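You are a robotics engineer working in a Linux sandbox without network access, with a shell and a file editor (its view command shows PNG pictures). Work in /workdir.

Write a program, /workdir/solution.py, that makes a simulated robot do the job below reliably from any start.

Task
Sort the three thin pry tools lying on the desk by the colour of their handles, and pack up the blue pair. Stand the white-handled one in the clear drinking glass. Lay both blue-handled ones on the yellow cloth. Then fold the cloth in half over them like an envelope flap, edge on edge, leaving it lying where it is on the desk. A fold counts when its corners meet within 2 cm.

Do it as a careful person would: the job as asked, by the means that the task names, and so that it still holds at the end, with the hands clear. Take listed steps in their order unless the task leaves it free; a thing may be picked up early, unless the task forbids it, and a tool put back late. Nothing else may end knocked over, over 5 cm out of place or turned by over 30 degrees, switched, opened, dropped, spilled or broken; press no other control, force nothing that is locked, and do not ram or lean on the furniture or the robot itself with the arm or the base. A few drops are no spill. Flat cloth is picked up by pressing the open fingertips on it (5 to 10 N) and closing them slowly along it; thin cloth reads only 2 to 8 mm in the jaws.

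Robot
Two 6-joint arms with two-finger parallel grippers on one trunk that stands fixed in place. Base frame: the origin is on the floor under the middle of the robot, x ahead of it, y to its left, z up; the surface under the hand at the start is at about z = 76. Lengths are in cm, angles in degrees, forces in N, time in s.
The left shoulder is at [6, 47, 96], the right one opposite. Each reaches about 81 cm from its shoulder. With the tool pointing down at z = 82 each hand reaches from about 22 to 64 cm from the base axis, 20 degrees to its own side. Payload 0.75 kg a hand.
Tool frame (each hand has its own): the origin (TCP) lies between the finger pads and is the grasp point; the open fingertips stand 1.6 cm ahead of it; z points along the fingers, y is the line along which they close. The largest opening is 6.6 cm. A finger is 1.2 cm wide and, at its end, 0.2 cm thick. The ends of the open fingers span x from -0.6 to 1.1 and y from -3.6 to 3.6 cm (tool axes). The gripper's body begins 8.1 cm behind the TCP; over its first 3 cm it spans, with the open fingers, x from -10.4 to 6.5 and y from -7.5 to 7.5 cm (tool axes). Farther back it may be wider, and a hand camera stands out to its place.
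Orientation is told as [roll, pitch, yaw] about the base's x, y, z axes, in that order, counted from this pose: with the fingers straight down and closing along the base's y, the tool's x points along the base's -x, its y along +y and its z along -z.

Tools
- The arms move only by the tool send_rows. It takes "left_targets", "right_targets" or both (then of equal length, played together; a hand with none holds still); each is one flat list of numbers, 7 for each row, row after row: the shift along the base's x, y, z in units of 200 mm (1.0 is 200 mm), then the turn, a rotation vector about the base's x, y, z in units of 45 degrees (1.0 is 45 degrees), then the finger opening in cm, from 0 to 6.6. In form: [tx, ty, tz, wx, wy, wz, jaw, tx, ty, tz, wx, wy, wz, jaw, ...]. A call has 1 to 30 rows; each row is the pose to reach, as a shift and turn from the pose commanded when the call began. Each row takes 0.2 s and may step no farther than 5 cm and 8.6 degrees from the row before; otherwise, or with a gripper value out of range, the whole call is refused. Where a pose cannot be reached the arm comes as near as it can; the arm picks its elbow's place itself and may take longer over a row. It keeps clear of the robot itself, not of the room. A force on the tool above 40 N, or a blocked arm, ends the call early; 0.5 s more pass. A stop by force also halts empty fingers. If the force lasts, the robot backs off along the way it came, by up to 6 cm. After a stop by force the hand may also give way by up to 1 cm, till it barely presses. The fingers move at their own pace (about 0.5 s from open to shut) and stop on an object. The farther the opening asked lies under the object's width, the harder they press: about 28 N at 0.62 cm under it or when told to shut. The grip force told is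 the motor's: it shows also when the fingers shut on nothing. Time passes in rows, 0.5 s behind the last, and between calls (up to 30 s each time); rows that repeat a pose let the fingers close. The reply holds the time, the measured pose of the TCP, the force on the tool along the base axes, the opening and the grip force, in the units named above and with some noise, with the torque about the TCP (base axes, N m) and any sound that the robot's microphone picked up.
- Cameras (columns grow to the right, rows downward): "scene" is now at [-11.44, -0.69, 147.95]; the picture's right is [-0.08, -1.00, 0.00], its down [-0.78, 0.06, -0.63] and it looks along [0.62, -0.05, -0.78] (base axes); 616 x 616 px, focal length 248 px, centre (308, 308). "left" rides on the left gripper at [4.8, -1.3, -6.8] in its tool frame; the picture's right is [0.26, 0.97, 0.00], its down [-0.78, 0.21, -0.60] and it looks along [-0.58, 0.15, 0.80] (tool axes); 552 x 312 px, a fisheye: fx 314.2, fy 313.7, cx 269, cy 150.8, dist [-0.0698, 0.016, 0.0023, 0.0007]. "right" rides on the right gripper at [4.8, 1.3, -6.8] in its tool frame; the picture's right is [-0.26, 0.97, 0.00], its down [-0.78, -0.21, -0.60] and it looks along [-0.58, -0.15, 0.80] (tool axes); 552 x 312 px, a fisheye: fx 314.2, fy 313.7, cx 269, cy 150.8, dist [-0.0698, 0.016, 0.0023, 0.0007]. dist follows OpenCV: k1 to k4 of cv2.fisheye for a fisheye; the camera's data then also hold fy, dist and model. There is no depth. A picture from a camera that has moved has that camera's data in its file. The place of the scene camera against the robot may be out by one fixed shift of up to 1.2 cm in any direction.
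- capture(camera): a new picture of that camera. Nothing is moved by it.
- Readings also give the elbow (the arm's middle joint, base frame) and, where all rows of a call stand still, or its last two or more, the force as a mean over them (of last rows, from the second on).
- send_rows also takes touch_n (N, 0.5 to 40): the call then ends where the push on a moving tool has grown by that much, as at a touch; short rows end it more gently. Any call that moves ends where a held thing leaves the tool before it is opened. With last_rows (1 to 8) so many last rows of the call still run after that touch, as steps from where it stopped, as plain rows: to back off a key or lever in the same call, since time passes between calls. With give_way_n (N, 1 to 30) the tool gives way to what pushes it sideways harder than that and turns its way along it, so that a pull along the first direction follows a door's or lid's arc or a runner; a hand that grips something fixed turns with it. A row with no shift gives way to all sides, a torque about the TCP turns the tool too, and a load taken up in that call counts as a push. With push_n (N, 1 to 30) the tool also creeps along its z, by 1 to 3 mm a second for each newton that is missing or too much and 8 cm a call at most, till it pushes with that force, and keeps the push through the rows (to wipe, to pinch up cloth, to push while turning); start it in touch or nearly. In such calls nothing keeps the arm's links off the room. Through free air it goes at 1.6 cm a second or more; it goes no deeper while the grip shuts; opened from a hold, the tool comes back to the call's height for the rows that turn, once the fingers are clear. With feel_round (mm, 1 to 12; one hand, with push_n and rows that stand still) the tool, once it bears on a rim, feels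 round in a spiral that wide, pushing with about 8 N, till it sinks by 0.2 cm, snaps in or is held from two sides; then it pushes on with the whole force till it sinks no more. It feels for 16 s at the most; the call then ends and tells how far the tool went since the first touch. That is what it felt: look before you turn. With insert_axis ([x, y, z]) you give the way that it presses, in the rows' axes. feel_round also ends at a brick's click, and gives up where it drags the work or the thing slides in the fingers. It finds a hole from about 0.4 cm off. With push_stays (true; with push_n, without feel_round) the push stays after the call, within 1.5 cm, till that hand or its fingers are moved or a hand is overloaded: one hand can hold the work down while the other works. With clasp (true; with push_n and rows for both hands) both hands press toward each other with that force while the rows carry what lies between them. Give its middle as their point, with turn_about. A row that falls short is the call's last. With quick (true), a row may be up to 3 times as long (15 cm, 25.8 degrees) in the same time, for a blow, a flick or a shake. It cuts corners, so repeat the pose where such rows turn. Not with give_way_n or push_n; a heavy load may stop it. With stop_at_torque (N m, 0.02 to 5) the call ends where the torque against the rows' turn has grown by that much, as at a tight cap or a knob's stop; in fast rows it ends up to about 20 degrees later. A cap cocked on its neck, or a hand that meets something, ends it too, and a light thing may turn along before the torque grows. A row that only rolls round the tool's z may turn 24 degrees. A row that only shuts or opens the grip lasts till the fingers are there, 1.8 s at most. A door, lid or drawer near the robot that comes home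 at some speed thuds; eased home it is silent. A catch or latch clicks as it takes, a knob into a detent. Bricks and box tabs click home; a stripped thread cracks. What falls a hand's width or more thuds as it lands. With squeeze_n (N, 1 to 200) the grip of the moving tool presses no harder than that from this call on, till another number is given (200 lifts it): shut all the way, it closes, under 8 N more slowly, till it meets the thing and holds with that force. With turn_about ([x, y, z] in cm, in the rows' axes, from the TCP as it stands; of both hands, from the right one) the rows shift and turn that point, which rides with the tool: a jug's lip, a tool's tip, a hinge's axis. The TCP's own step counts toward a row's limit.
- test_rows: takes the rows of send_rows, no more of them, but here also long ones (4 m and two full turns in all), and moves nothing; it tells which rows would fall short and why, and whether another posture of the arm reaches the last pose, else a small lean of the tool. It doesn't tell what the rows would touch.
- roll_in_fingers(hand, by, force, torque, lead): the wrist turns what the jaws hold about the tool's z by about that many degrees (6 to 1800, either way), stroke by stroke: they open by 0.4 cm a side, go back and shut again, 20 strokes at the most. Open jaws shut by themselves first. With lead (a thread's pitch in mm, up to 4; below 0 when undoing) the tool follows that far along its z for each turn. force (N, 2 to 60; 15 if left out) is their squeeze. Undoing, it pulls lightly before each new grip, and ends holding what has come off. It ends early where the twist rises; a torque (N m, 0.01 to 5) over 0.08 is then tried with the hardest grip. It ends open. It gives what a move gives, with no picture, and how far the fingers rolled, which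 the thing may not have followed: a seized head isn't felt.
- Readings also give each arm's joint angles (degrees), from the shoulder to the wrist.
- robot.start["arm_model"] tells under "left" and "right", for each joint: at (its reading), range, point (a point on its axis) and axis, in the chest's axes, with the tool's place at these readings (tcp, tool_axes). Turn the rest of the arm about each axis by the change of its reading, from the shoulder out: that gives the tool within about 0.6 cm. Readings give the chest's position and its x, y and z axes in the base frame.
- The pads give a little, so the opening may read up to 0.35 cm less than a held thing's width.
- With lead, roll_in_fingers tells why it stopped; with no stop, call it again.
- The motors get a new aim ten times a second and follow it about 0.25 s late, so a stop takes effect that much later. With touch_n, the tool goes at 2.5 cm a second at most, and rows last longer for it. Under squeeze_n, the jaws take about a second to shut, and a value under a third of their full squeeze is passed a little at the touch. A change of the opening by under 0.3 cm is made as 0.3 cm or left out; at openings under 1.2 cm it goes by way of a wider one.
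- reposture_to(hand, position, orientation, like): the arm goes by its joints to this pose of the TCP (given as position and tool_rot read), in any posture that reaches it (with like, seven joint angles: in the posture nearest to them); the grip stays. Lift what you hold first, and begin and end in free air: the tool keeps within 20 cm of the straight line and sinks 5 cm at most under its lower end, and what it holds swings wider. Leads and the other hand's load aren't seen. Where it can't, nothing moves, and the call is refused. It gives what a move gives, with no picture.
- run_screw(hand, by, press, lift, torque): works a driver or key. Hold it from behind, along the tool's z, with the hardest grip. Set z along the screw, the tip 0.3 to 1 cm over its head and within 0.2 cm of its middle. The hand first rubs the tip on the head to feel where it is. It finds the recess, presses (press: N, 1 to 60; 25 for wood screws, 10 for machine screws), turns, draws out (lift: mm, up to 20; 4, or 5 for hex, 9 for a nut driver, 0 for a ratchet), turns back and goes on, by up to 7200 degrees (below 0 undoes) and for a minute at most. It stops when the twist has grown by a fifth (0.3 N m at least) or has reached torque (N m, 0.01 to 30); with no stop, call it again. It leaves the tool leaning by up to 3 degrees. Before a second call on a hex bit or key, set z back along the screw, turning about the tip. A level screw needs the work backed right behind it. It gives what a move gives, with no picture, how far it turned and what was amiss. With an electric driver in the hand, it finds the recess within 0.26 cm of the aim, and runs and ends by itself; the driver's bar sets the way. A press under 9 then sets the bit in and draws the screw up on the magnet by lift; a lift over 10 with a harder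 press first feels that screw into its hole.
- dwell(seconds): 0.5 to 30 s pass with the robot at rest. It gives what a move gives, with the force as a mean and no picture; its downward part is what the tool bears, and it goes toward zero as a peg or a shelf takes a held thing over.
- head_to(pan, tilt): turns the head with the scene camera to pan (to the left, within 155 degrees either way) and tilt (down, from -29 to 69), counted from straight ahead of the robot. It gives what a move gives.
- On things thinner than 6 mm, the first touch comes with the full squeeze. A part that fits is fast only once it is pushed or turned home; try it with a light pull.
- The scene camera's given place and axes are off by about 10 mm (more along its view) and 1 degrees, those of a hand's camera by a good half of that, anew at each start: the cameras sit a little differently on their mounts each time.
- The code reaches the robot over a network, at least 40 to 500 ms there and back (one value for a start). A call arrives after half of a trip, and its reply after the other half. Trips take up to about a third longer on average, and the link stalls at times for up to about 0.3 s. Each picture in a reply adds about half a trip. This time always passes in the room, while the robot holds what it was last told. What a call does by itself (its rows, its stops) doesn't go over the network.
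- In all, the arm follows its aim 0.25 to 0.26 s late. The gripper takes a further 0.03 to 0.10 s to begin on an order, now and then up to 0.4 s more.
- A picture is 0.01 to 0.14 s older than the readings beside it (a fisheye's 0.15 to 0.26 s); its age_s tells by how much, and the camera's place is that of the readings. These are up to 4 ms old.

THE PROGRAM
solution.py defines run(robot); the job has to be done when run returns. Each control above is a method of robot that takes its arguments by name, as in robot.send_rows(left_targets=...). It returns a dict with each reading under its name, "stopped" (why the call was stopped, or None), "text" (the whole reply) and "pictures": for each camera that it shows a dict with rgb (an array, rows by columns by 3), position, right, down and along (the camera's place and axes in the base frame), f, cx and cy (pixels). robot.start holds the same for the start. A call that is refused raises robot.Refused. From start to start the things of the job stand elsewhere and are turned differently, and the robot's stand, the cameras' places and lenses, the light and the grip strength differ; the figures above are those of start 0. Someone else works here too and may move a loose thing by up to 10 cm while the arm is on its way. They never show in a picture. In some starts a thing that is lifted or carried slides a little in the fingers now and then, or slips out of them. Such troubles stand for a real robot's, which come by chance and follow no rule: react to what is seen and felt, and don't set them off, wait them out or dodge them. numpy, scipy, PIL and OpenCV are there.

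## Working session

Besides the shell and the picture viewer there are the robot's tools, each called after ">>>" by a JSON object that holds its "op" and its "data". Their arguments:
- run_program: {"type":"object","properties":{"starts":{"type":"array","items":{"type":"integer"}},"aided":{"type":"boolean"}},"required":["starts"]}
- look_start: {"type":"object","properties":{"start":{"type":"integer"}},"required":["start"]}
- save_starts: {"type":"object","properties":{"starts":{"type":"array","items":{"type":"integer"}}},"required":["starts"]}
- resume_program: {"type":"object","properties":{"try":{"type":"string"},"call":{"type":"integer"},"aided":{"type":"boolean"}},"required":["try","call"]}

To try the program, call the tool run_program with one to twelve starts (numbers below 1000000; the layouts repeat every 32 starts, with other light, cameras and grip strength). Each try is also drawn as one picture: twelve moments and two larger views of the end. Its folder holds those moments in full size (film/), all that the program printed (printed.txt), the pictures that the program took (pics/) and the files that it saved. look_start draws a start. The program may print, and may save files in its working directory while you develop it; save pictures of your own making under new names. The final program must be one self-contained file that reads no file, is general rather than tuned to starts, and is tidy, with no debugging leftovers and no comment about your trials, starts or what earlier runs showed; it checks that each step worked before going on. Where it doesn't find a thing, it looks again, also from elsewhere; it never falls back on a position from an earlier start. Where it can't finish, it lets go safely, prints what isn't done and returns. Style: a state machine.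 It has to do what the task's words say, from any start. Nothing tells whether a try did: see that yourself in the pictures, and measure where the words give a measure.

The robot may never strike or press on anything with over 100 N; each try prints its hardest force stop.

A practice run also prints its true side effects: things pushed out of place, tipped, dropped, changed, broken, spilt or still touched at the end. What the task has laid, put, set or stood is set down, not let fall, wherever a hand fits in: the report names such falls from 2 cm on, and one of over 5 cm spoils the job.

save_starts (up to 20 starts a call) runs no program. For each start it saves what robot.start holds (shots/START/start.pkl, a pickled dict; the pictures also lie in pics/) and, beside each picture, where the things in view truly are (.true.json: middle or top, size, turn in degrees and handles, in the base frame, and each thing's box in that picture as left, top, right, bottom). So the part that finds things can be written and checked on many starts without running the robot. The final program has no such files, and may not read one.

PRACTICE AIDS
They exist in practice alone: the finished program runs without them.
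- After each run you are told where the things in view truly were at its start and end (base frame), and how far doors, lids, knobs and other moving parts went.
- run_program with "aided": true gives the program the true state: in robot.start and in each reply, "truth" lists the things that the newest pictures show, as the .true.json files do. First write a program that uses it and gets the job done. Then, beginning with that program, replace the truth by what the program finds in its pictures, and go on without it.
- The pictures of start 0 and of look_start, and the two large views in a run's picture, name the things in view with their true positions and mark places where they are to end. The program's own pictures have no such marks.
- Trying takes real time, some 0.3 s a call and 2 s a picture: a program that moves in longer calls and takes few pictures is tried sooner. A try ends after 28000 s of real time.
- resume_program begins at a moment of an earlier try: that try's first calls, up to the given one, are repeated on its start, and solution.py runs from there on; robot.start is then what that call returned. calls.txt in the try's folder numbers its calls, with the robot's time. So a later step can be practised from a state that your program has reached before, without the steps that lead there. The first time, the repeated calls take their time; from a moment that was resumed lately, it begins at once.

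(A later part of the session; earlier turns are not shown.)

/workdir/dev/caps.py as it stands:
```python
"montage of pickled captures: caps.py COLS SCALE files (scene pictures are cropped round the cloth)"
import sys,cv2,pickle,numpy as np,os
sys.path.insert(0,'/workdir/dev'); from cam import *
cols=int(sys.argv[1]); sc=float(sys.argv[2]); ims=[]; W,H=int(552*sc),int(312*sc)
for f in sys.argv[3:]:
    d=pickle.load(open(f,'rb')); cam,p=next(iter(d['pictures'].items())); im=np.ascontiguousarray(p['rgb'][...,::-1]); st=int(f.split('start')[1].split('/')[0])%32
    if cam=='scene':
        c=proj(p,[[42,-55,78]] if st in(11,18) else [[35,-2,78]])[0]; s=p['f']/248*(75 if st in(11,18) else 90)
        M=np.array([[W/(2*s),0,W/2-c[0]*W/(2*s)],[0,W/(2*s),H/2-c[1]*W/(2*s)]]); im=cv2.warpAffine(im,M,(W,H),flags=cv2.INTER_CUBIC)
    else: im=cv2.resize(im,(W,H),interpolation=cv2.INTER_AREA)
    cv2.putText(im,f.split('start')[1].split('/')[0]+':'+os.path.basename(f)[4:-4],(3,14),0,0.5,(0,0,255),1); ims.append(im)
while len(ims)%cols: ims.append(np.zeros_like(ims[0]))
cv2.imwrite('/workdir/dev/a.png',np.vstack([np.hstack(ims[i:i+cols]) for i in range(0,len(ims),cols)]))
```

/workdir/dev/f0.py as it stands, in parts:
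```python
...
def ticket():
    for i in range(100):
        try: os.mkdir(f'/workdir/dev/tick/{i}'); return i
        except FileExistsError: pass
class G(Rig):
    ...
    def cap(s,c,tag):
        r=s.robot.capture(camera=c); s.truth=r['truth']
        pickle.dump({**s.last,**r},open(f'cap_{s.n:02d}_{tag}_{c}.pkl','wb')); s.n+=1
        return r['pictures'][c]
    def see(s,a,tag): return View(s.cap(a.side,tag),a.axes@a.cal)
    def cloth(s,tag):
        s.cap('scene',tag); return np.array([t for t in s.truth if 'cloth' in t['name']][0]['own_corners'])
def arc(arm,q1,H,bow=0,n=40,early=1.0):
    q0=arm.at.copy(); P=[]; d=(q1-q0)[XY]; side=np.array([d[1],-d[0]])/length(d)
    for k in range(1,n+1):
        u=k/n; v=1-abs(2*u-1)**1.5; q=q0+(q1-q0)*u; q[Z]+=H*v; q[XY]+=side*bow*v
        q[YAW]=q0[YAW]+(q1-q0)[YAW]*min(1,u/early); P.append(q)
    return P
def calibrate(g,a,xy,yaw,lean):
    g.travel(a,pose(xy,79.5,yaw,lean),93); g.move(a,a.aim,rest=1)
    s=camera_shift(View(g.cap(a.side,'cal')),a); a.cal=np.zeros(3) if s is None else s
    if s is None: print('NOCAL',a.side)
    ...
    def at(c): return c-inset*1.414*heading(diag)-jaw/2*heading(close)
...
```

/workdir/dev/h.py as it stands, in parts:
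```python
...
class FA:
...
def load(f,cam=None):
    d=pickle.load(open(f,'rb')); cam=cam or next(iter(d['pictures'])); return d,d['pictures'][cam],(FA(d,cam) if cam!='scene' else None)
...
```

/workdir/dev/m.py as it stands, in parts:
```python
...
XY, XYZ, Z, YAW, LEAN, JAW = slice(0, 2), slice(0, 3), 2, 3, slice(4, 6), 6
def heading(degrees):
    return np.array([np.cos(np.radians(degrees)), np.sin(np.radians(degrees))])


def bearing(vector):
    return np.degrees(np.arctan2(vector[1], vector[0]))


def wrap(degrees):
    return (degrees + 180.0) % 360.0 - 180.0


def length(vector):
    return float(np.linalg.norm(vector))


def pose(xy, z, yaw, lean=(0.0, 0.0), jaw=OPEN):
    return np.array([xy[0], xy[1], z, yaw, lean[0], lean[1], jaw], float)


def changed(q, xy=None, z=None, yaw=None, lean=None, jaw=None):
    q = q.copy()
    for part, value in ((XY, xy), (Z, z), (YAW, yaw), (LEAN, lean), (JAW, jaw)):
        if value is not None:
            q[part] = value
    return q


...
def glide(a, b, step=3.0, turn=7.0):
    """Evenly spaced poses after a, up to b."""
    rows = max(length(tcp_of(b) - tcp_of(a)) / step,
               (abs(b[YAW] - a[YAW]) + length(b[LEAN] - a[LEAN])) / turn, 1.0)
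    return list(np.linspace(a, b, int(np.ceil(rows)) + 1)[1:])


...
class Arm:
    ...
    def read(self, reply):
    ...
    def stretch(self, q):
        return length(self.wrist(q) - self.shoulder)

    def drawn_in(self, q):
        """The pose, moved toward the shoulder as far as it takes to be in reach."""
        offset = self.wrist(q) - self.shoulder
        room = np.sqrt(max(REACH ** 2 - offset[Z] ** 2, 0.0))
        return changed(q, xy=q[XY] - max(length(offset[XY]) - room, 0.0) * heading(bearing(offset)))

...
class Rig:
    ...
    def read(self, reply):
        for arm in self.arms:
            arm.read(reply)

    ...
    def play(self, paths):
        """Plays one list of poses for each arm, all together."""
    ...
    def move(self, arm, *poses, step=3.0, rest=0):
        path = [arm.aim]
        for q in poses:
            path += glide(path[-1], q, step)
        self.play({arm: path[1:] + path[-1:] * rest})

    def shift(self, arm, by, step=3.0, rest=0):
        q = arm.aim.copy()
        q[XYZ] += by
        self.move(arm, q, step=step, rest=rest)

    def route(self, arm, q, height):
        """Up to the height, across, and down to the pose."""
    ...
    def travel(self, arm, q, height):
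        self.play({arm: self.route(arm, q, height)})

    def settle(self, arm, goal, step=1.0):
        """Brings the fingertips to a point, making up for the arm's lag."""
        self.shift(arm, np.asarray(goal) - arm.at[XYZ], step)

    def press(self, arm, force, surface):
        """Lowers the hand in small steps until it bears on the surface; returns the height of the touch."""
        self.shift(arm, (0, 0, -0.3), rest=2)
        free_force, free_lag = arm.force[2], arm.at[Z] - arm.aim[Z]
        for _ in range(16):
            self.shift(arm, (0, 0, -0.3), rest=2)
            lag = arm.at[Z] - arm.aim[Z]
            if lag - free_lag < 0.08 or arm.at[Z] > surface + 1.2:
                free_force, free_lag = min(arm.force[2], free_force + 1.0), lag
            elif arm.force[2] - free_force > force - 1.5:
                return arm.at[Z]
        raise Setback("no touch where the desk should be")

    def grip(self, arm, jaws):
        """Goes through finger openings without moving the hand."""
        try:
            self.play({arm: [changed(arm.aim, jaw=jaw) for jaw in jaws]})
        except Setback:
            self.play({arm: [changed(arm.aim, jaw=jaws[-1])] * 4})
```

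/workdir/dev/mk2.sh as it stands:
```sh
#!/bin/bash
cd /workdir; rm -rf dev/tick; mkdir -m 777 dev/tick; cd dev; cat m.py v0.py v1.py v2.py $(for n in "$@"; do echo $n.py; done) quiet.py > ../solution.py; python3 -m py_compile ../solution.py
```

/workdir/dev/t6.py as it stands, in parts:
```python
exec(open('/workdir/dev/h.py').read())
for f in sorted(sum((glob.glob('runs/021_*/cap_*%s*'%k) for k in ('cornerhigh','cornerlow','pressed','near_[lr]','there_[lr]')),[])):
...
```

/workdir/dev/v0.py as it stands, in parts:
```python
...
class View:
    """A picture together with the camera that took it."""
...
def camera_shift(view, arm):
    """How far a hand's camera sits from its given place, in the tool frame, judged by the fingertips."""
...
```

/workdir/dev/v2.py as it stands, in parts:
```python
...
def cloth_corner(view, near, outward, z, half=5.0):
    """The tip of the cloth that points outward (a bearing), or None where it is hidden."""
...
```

View /workdir/dev/a.png

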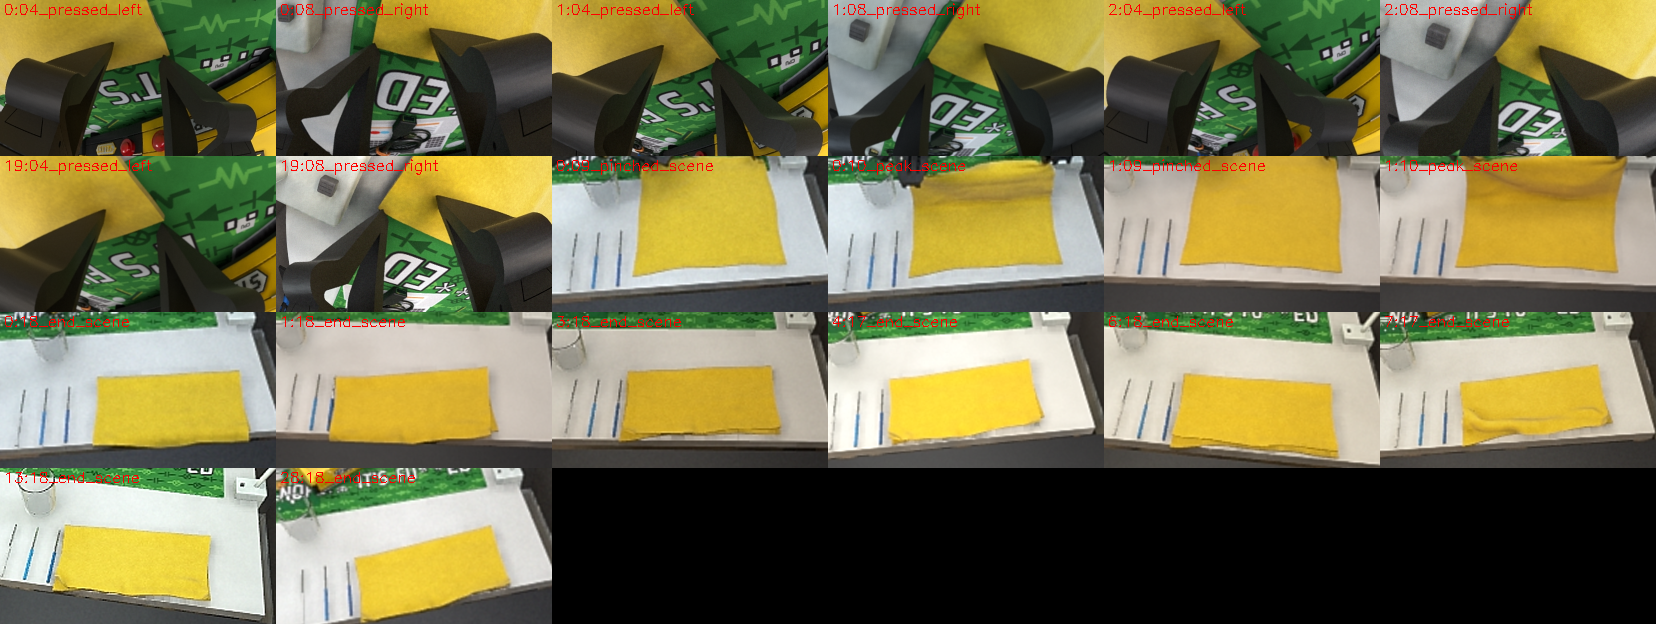

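```bash
cd /workdir; cat > dev/tr.py <<'E'
exec(open('/workdir/dev/h.py').read())
np.set_printoptions(precision=1)
for run in sys.argv[1:]:
    prev=None; print(run)
    for f in sorted(glob.glob(run+'/cap_*')):
        d=pickle.load(open(f,'rb')); T=[t for t in d['truth'] if 'cloth' in t['name']]
        if not T: continue
        c=np.array(T[0]['own_corners'])
        if prev is None or np.abs(c-prev).max()>0.35: print('  ',os.path.basename(f)[4:-4],str(c.tolist()).replace(' ',''),'L',FA(d,'left').at[:3],'R',FA(d,'right').at[:3]); prev=c
E
python3 dev/tr.py runs/023_start{6,33,0}; sed -n 8,32p runs/023_start6/calls.txt | cut -c1-200
```

```text
runs/023_start6
   00_before_scene [[23.8,9.7,76.3],[23.5,-22.7,76.4],[55.8,-23.5,76.5],[56.0,8.8,76.7]] L [ 32.   31.8 103. ] R [ 32.3 -31.5 103.5]
   05_cal_right [[25.1,10.5,76.3],[24.0,-21.8,76.4],[56.2,-22.8,76.5],[55.3,7.8,77.3]] L [55.7  6.8 76.7] R [ 50.8 -16.6  80.4]
   09_pinched_scene [[25.0,10.2,76.3],[24.9,-22.2,76.4],[55.8,-21.8,77.0],[55.3,7.8,77.4]] L [55.7  6.8 76.7] R [ 56.3 -20.8  76.6]
   10_peak_scene [[24.9,10.2,76.3],[24.8,-22.2,76.4],[42.3,-21.3,90.3],[41.7,8.0,89.5]] L [41.7  7.1 88.8] R [ 42.1 -20.   89.9]
   11_near_scene [[24.9,10.2,76.3],[24.8,-22.2,76.4],[31.0,-20.8,82.5],[30.3,8.2,82.0]] L [29.9  7.4 81.3] R [ 30.  -19.4  82. ]
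   14_near_right [[24.8,10.2,76.3],[24.8,-22.2,76.4],[28.6,-18.6,80.0],[28.0,7.1,79.4]] L [27.6  6.3 78.7] R [ 27.4 -17.2  79.4]
   16_there_scene [[24.8,10.2,76.3],[24.8,-22.2,76.4],[28.4,-18.5,78.9],[27.9,7.1,79.2]] L [27.5  6.4 78.4] R [ 27.2 -17.1  78.4]
   17_swept_scene [[22.2,12.6,76.4],[23.3,-19.8,76.4],[24.5,-19.7,76.9],[24.5,12.5,77.1]] L [23.8 10.4 76.8] R [ 23.5 -21.   77.1]
runs/023_start33
   00_before_scene [[23.8,9.7,76.3],[23.5,-22.7,76.4],[55.8,-23.5,76.5],[56.0,8.8,76.7]] L [ 32.   31.9 102.8] R [ 32.  -31.8 103.3]
   02_corner_left [[25.5,12.1,76.3],[25.0,-20.3,76.4],[57.3,-21.0,76.5],[57.7,11.2,76.9]] L [53.5  7.5 76.8] R [ 32.  -32.  103.3]
   04_pressed_left [[25.5,12.1,76.3],[25.0,-20.3,76.4],[57.3,-21.0,76.5],[57.7,11.1,76.3]] L [57.1  9.2 76.8] R [ 31.9 -32.1 103.3]
   05_cal_right [[26.4,12.7,76.3],[25.3,-19.6,76.4],[57.5,-20.7,76.5],[56.5,9.6,76.3]] L [56.9  8.7 76.8] R [ 50.8 -16.8  80.3]
   09_pinched_scene [[26.5,12.3,76.3],[26.3,-20.1,76.4],[56.7,-19.4,76.3],[56.4,9.5,76.3]] L [56.9  8.6 76.8] R [ 56.9 -18.7  76.5]
runs/023_start0
   00_before_scene [[23.8,9.7,76.3],[23.5,-22.7,76.4],[55.8,-23.5,76.5],[56.0,8.7,76.7]] L [ 32.1  31.8 102.9] R [ 32.3 -31.7 103.4]
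   02_corner_left [[24.6,10.5,76.3],[24.1,-21.8,76.4],[56.4,-22.6,76.5],[56.8,9.6,76.7]] L [53.8  7.1 76.9] R [ 32.1 -31.8 103.4]
   03_corner_left [[24.9,10.9,76.3],[24.4,-21.5,76.4],[56.5,-22.1,76.5],[57.0,10.0,76.7]] L [55.3  6.9 79.6] R [ 32.  -31.9 103.4]
   05_cal_right [[25.5,11.4,76.3],[24.9,-21.0,76.4],[57.1,-21.4,76.5],[56.6,8.9,76.5]] L [56.3  7.8 76.8] R [ 50.8 -16.8  80.2]
   09_pinched_scene [[25.5,11.1,76.3],[25.8,-21.3,76.4],[56.4,-19.8,76.3],[56.5,8.9,76.5]] L [56.4  7.8 76.8] R [ 56.8 -19.3  76.4]
   10_peak_scene [[25.3,11.0,76.3],[25.9,-21.3,76.4],[43.3,-17.9,89.2],[43.8,8.4,87.8]] L [42.1  7.8 88.9] R [ 42.5 -18.6  89.7]
   11_near_scene [[25.3,11.0,76.3],[25.9,-21.3,76.4],[31.2,-17.1,81.5],[32.8,7.6,80.3]] L [30.4  8.1 81.3] R [ 30.7 -18.2  81.8]
   14_near_right [[23.3,10.7,76.3],[26.1,-21.5,76.4],[29.3,-16.9,79.0],[29.2,7.0,77.9]] L [26.8  7.7 78.9] R [ 28.9 -18.1  79.4]
   16_there_scene [[23.3,10.7,76.3],[26.1,-21.5,76.5],[29.3,-17.0,78.1],[29.1,7.0,77.3]] L [26.7  7.7 78.3] R [ 28.9 -18.2  78.4]
   17_swept_scene [[23.0,8.3,76.3],[23.2,-24.0,76.5],[26.5,-19.8,77.4],[28.6,7.7,77.9]] L [23.  11.8 76.6] R [ 25.5 -22.2  77.3]
   18_end_scene [[23.0,8.3,76.3],[23.1,-24.0,76.4],[21.1,-23.2,76.1],[22.3,8.4,76.7]] L [ 32.   31.9 102.7] R [ 31.7 -32.1 103.5]
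8 11.7 s capture
9 13.4 s send_rows
10 15.1 s send_rows
11 15.3 s capture
12 16.3 s send_rows
13 17.9 s send_rows
14 19.2 s send_rows
15 20.5 s send_rows
16 21.8 s send_rows
17 23.1 s send_rows
18 24.4 s send_rows
19 24.5 s capture
20 37.3 s send_rows
21 40.8 s send_rows
22 42.1 s send_rows
23 42.3 s capture
24 43.9 s send_rows
25 45.0 s send_rows
26 45.1 s capture
27 46.1 s send_rows
28 48.1 s send_rows
29 48.4 s capture
30 49.4 s send_rows
31 50.3 s send_rows
32 51.6 s send_rows
```

```bash
cd /workdir; python3 dev/caps.py 4 0.72 runs/023_start{6,28,13,3}/cap_1[2345]*near*.pkl
```

```text
(no output)
```

View /workdir/dev/a.png

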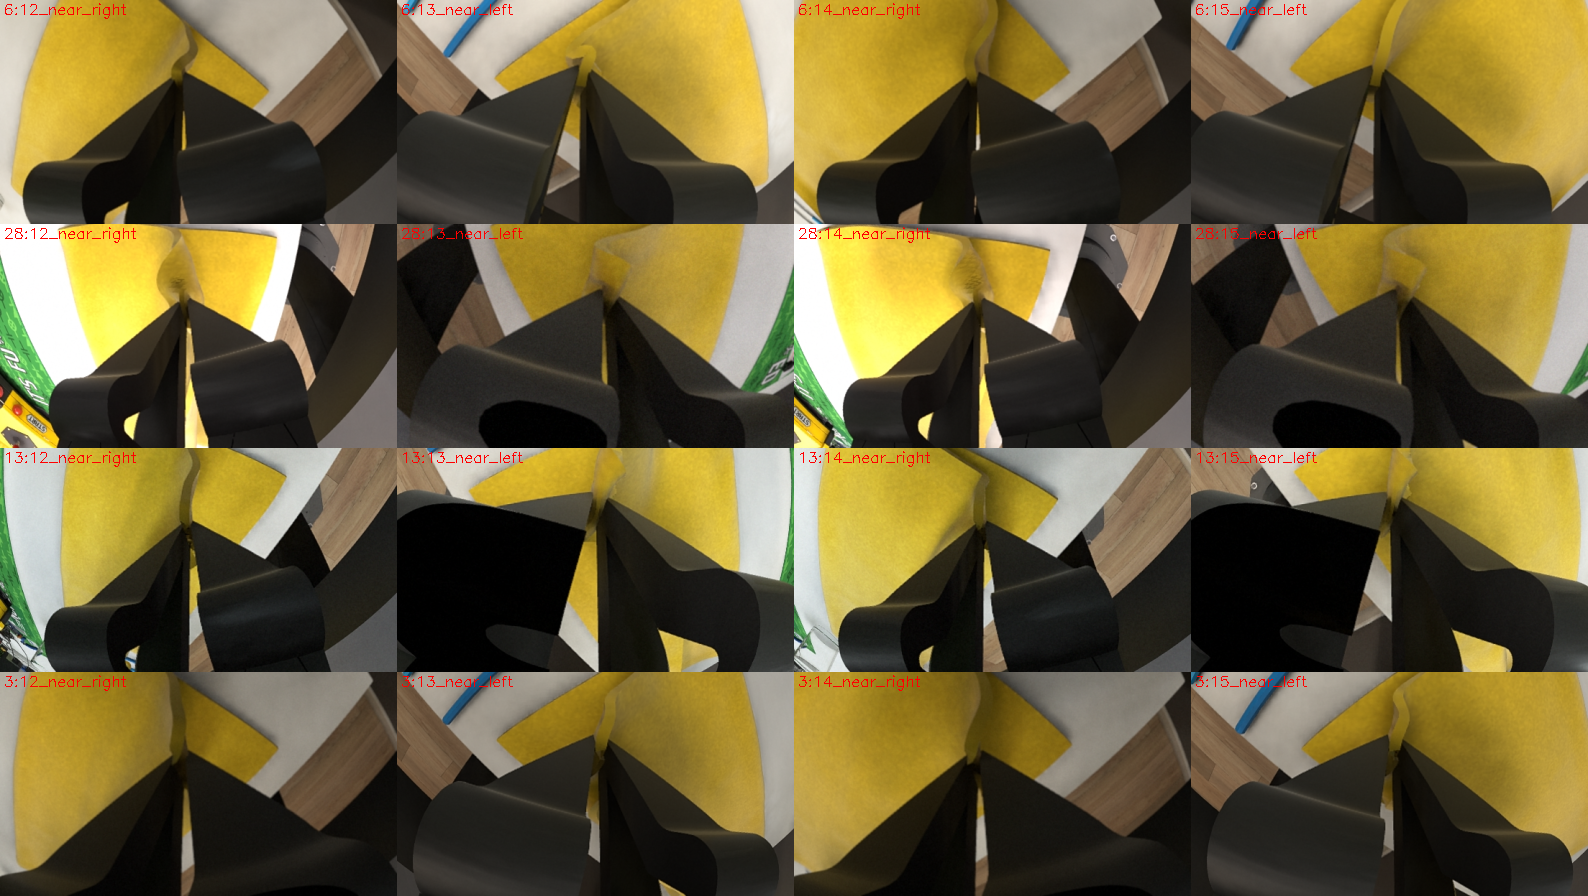

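```bash
cd /workdir; python3 dev/caps.py 4 0.6 runs/023_start{4,7,3,32,6,0}/cap_*_cal_*.pkl
```

```text
(no output)
```

View /workdir/dev/a.png

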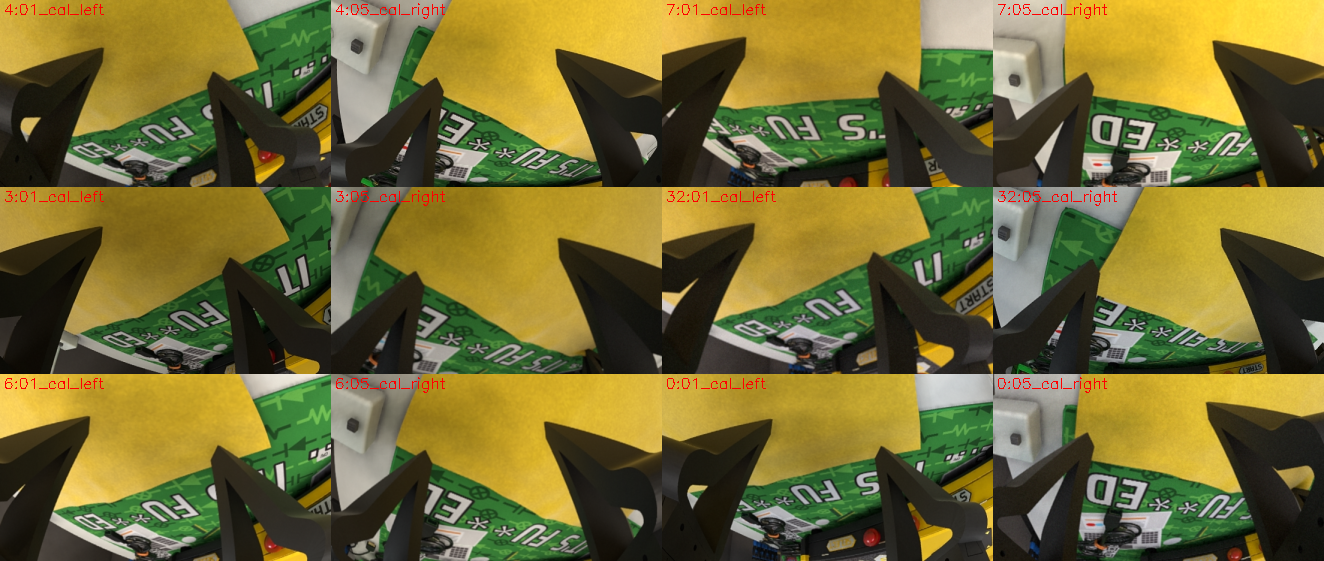

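```bash
cd /workdir
python3 - <<'E'
s=open('dev/m.py').read()
a=s.index('    def settle(self'); b=s.index('    def press(self')
s=s[:a]+'''    def settle(self, arm, goal, step=1.0):
        """Brings the fingertips to a point, making up for the arm's lag."""
        self.shift(arm, np.asarray(goal) - arm.at[XYZ], step)

    def steer(self, goals, step=0.6, within=0.2):
        """Brings each arm's fingertips to its point in short moves that make up for the lag as it changes."""
        moves = max(length(goal - arm.at[XYZ]) for arm, goal in goals.items()) / step + 8
        for _ in range(int(moves)):
            paths = {}
            for arm, goal in goals.items():
                error = goal - arm.at[XYZ]
                if length(error) > within and length(arm.aim[XYZ] + error * 0.01 - arm.at[XYZ]) < 4.0:
                    paths[arm] = [arm.aim.copy()]
                    paths[arm][0][XY] += error[XY] * min(1.0, step / max(length(error[XY]), 1e-6))
                    paths[arm][0][Z] += np.clip(error[Z], -step, step)
            if not paths:
                return
            self.play(paths)

'''+s[b:]
s=s.replace("length(arm.aim[XYZ] + error * 0.01 - arm.at[XYZ]) < 4.0","length(arm.aim[XYZ] - arm.at[XYZ]) < 4.0")
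open('dev/m.py','w').write(s)
s=open('dev/f0.py').read()
s=s[:s.index('def calibrate')]+'''def calibrate(g,a,xy):
    g.travel(a,pose(xy,83,bearing(xy-a.shoulder[XY])),93); g.move(a,a.aim,rest=1)
    s=camera_shift(View(g.cap(a.side,'cal')),a); a.cal=np.zeros(3) if s is None else s
    if s is None: print('NOCAL',a.side)
def pinch(g,a,corner,diag,close,jaw,inset,force=7):
    "diag: outward bearing of the corner; close: bearing from inner to outer finger"
    yaw=min((close+90,close-90),key=lambda y:abs(wrap(y-bearing(corner-a.shoulder[XY]))))
    def at(c): return c-inset*1.414*heading(diag)-jaw/2*heading(close)
    t=next(t for t in range(0,40) if a.stretch(pose(at(corner),76.3,yaw,t*heading(yaw)))<57.5); lean=t*heading(yaw)
    g.travel(a,a.drawn_in(pose(at(corner),82,yaw,lean,jaw+1)),84)
    for z in (79.5,77.8):
        g.steer({a:np.r_[at(corner),z]},1.0,0.3)
        c=cloth_corner(g.see(a,'corner'),corner,diag,76.45)
        if c is None: print('NOCORNER',a.side,z)
        else: corner=c
    g.move(a,changed(a.aim,jaw=jaw)); g.steer({a:np.r_[at(corner),77.4]},0.4,0.15)
    g.press(a,force,76.4); off=a.at[XY]-at(corner); g.cap(a.side,'pressed')
    g.grip(a,list(np.arange(jaw-0.4,1.19,-0.4))+[0,0,0,0])
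    return off
'''
open('dev/f0.py','w').write(s)
E
cat > dev/f1.py <<'E'
D=dict(gam=45,out=45,jaw=3.5,inset=-0.5,sweep=0,H=13,lean=10,z=78.3,ox=2.0,oy=2.0,early=1.0,zs=78.3)
PAR=[dict(),dict(sweep=3.5),dict(inset=-0.9),dict(jaw=4.5,inset=-0.9,sweep=3.5),dict(out=15,ox=2.3,oy=1.2),dict(out=15,ox=2.3,oy=1.2,sweep=3.5,sy=0.4),
     dict(jaw=4.5,inset=-1.3,ox=1.3,oy=1.3),dict(out=75,ox=1.3,oy=2.3)]
E
cat > dev/f2.py <<'E'
def run(robot):
    k=ticket(); p={**D,**PAR[k%len(PAR)]}; print(k,PAR[k%len(PAR)])
    g=G(robot); g.last=robot.start; L,R=g.arms
    def park(hs=g.arms): g.play({h:g.route(h,pose(h.shoulder[XY]+30*heading(-30*np.sign(h.shoulder[1])),103,0),100) for h in hs})
    park(); c=g.cloth('before')[:,:2]; S={R:1,L:-1}; top={R:2,L:3}; low={R:1,L:0}
    offs=[]
    for h in (L,R):
        calibrate(g,h,c.mean(0)+[0,-6*S[h]]); c=g.cloth('before')[:,:2]; offs.append(pinch(g,h,c[top[h]],-45*S[h],-p['gam']*S[h],p['jaw'],p['inset']))
    c=g.cloth('pinched'); print('off',*offs,'gap',L.gap,R.gap,'z',c[3,2],c[2,2],end=' ')
    def end(h,corner): return pose(corner[:2]+[p['ox'],p['oy']*S[h]],p['z'],h.aim[YAW]+S[h]*(p['out']+p['gam']),(p['lean'],0),0)
    E={h:end(h,c[low[h]]) for h in S}; P={h:arc(h,E[h],p['H'],early=p['early']) for h in S}
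    g.play({h:P[h][:20] for h in S}); g.cloth('peak'); g.play({h:P[h][20:36]+[changed(P[h][35],yaw=E[h][YAW],lean=E[h][LEAN])]*0 for h in S})
    g.play({h:glide(h.aim,changed(h.aim,yaw=E[h][YAW],lean=E[h][LEAN])) for h in S}); c=g.cloth('near'); lows={}
    for it in range(2):
        for h in S:
            q=cloth_corner(g.see(h,'near'),c[low[h],:2],-135*S[h],76.4)
            if q is None: print('NOLOW',h.side,it,end=' ')
            lows[h]=q if q is not None else lows.get(h,c[low[h],:2])
        g.steer({h:np.r_[lows[h]+[p['ox']+1-it,p['oy']*S[h]],p['z']+1-it] for h in S},0.7)
    c=g.cloth('there'); print('held',c[3]-c[0],c[2]-c[1])
    g.play({h:list(np.linspace(h.aim,changed(h.aim,jaw=3),6)[1:]) for h in S})
    if p['sweep']:
        g.steer({h:np.r_[h.at[XY]+p['sweep']*heading(bearing([-1,-S[h]*p.get('sy',1)])),p['zs']] for h in S},0.5,0.4); g.cloth('swept')
    g.play({h:glide(h.aim,changed(h.aim,z=h.aim[Z]+8),1.5) for h in S})
    park(); c=g.cloth('end'); print('END',c[3]-c[0],c[2]-c[1],round(length(c[3]-c[0]),1),round(length(c[2]-c[1]),1),'low',c[0,:2],c[1,:2])
E
cat > dev/quiet.py <<'E'

_run=run
def run(robot):
    import sys,traceback
    with open('log.txt','w') as f:
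        o=sys.stdout; sys.stdout=f
        try: _run(robot)
        except Exception as e: print('CRASH',repr(e)[:120],[(t.name,t.lineno) for t in traceback.extract_tb(e.__traceback__)][1:])
        finally: sys.stdout=o
E
cat > dev/lg.sh <<'E'
#!/bin/bash
for d in /workdir/runs/$1_*; do echo "$(basename $d | cut -c10-): $(cat $d/log.txt | tr '\n' ' ' | tr -s ' ')"; done | sort -k2 -n
E
dev/mk2.sh f0 f1 f2
```

```text
(no output)
```

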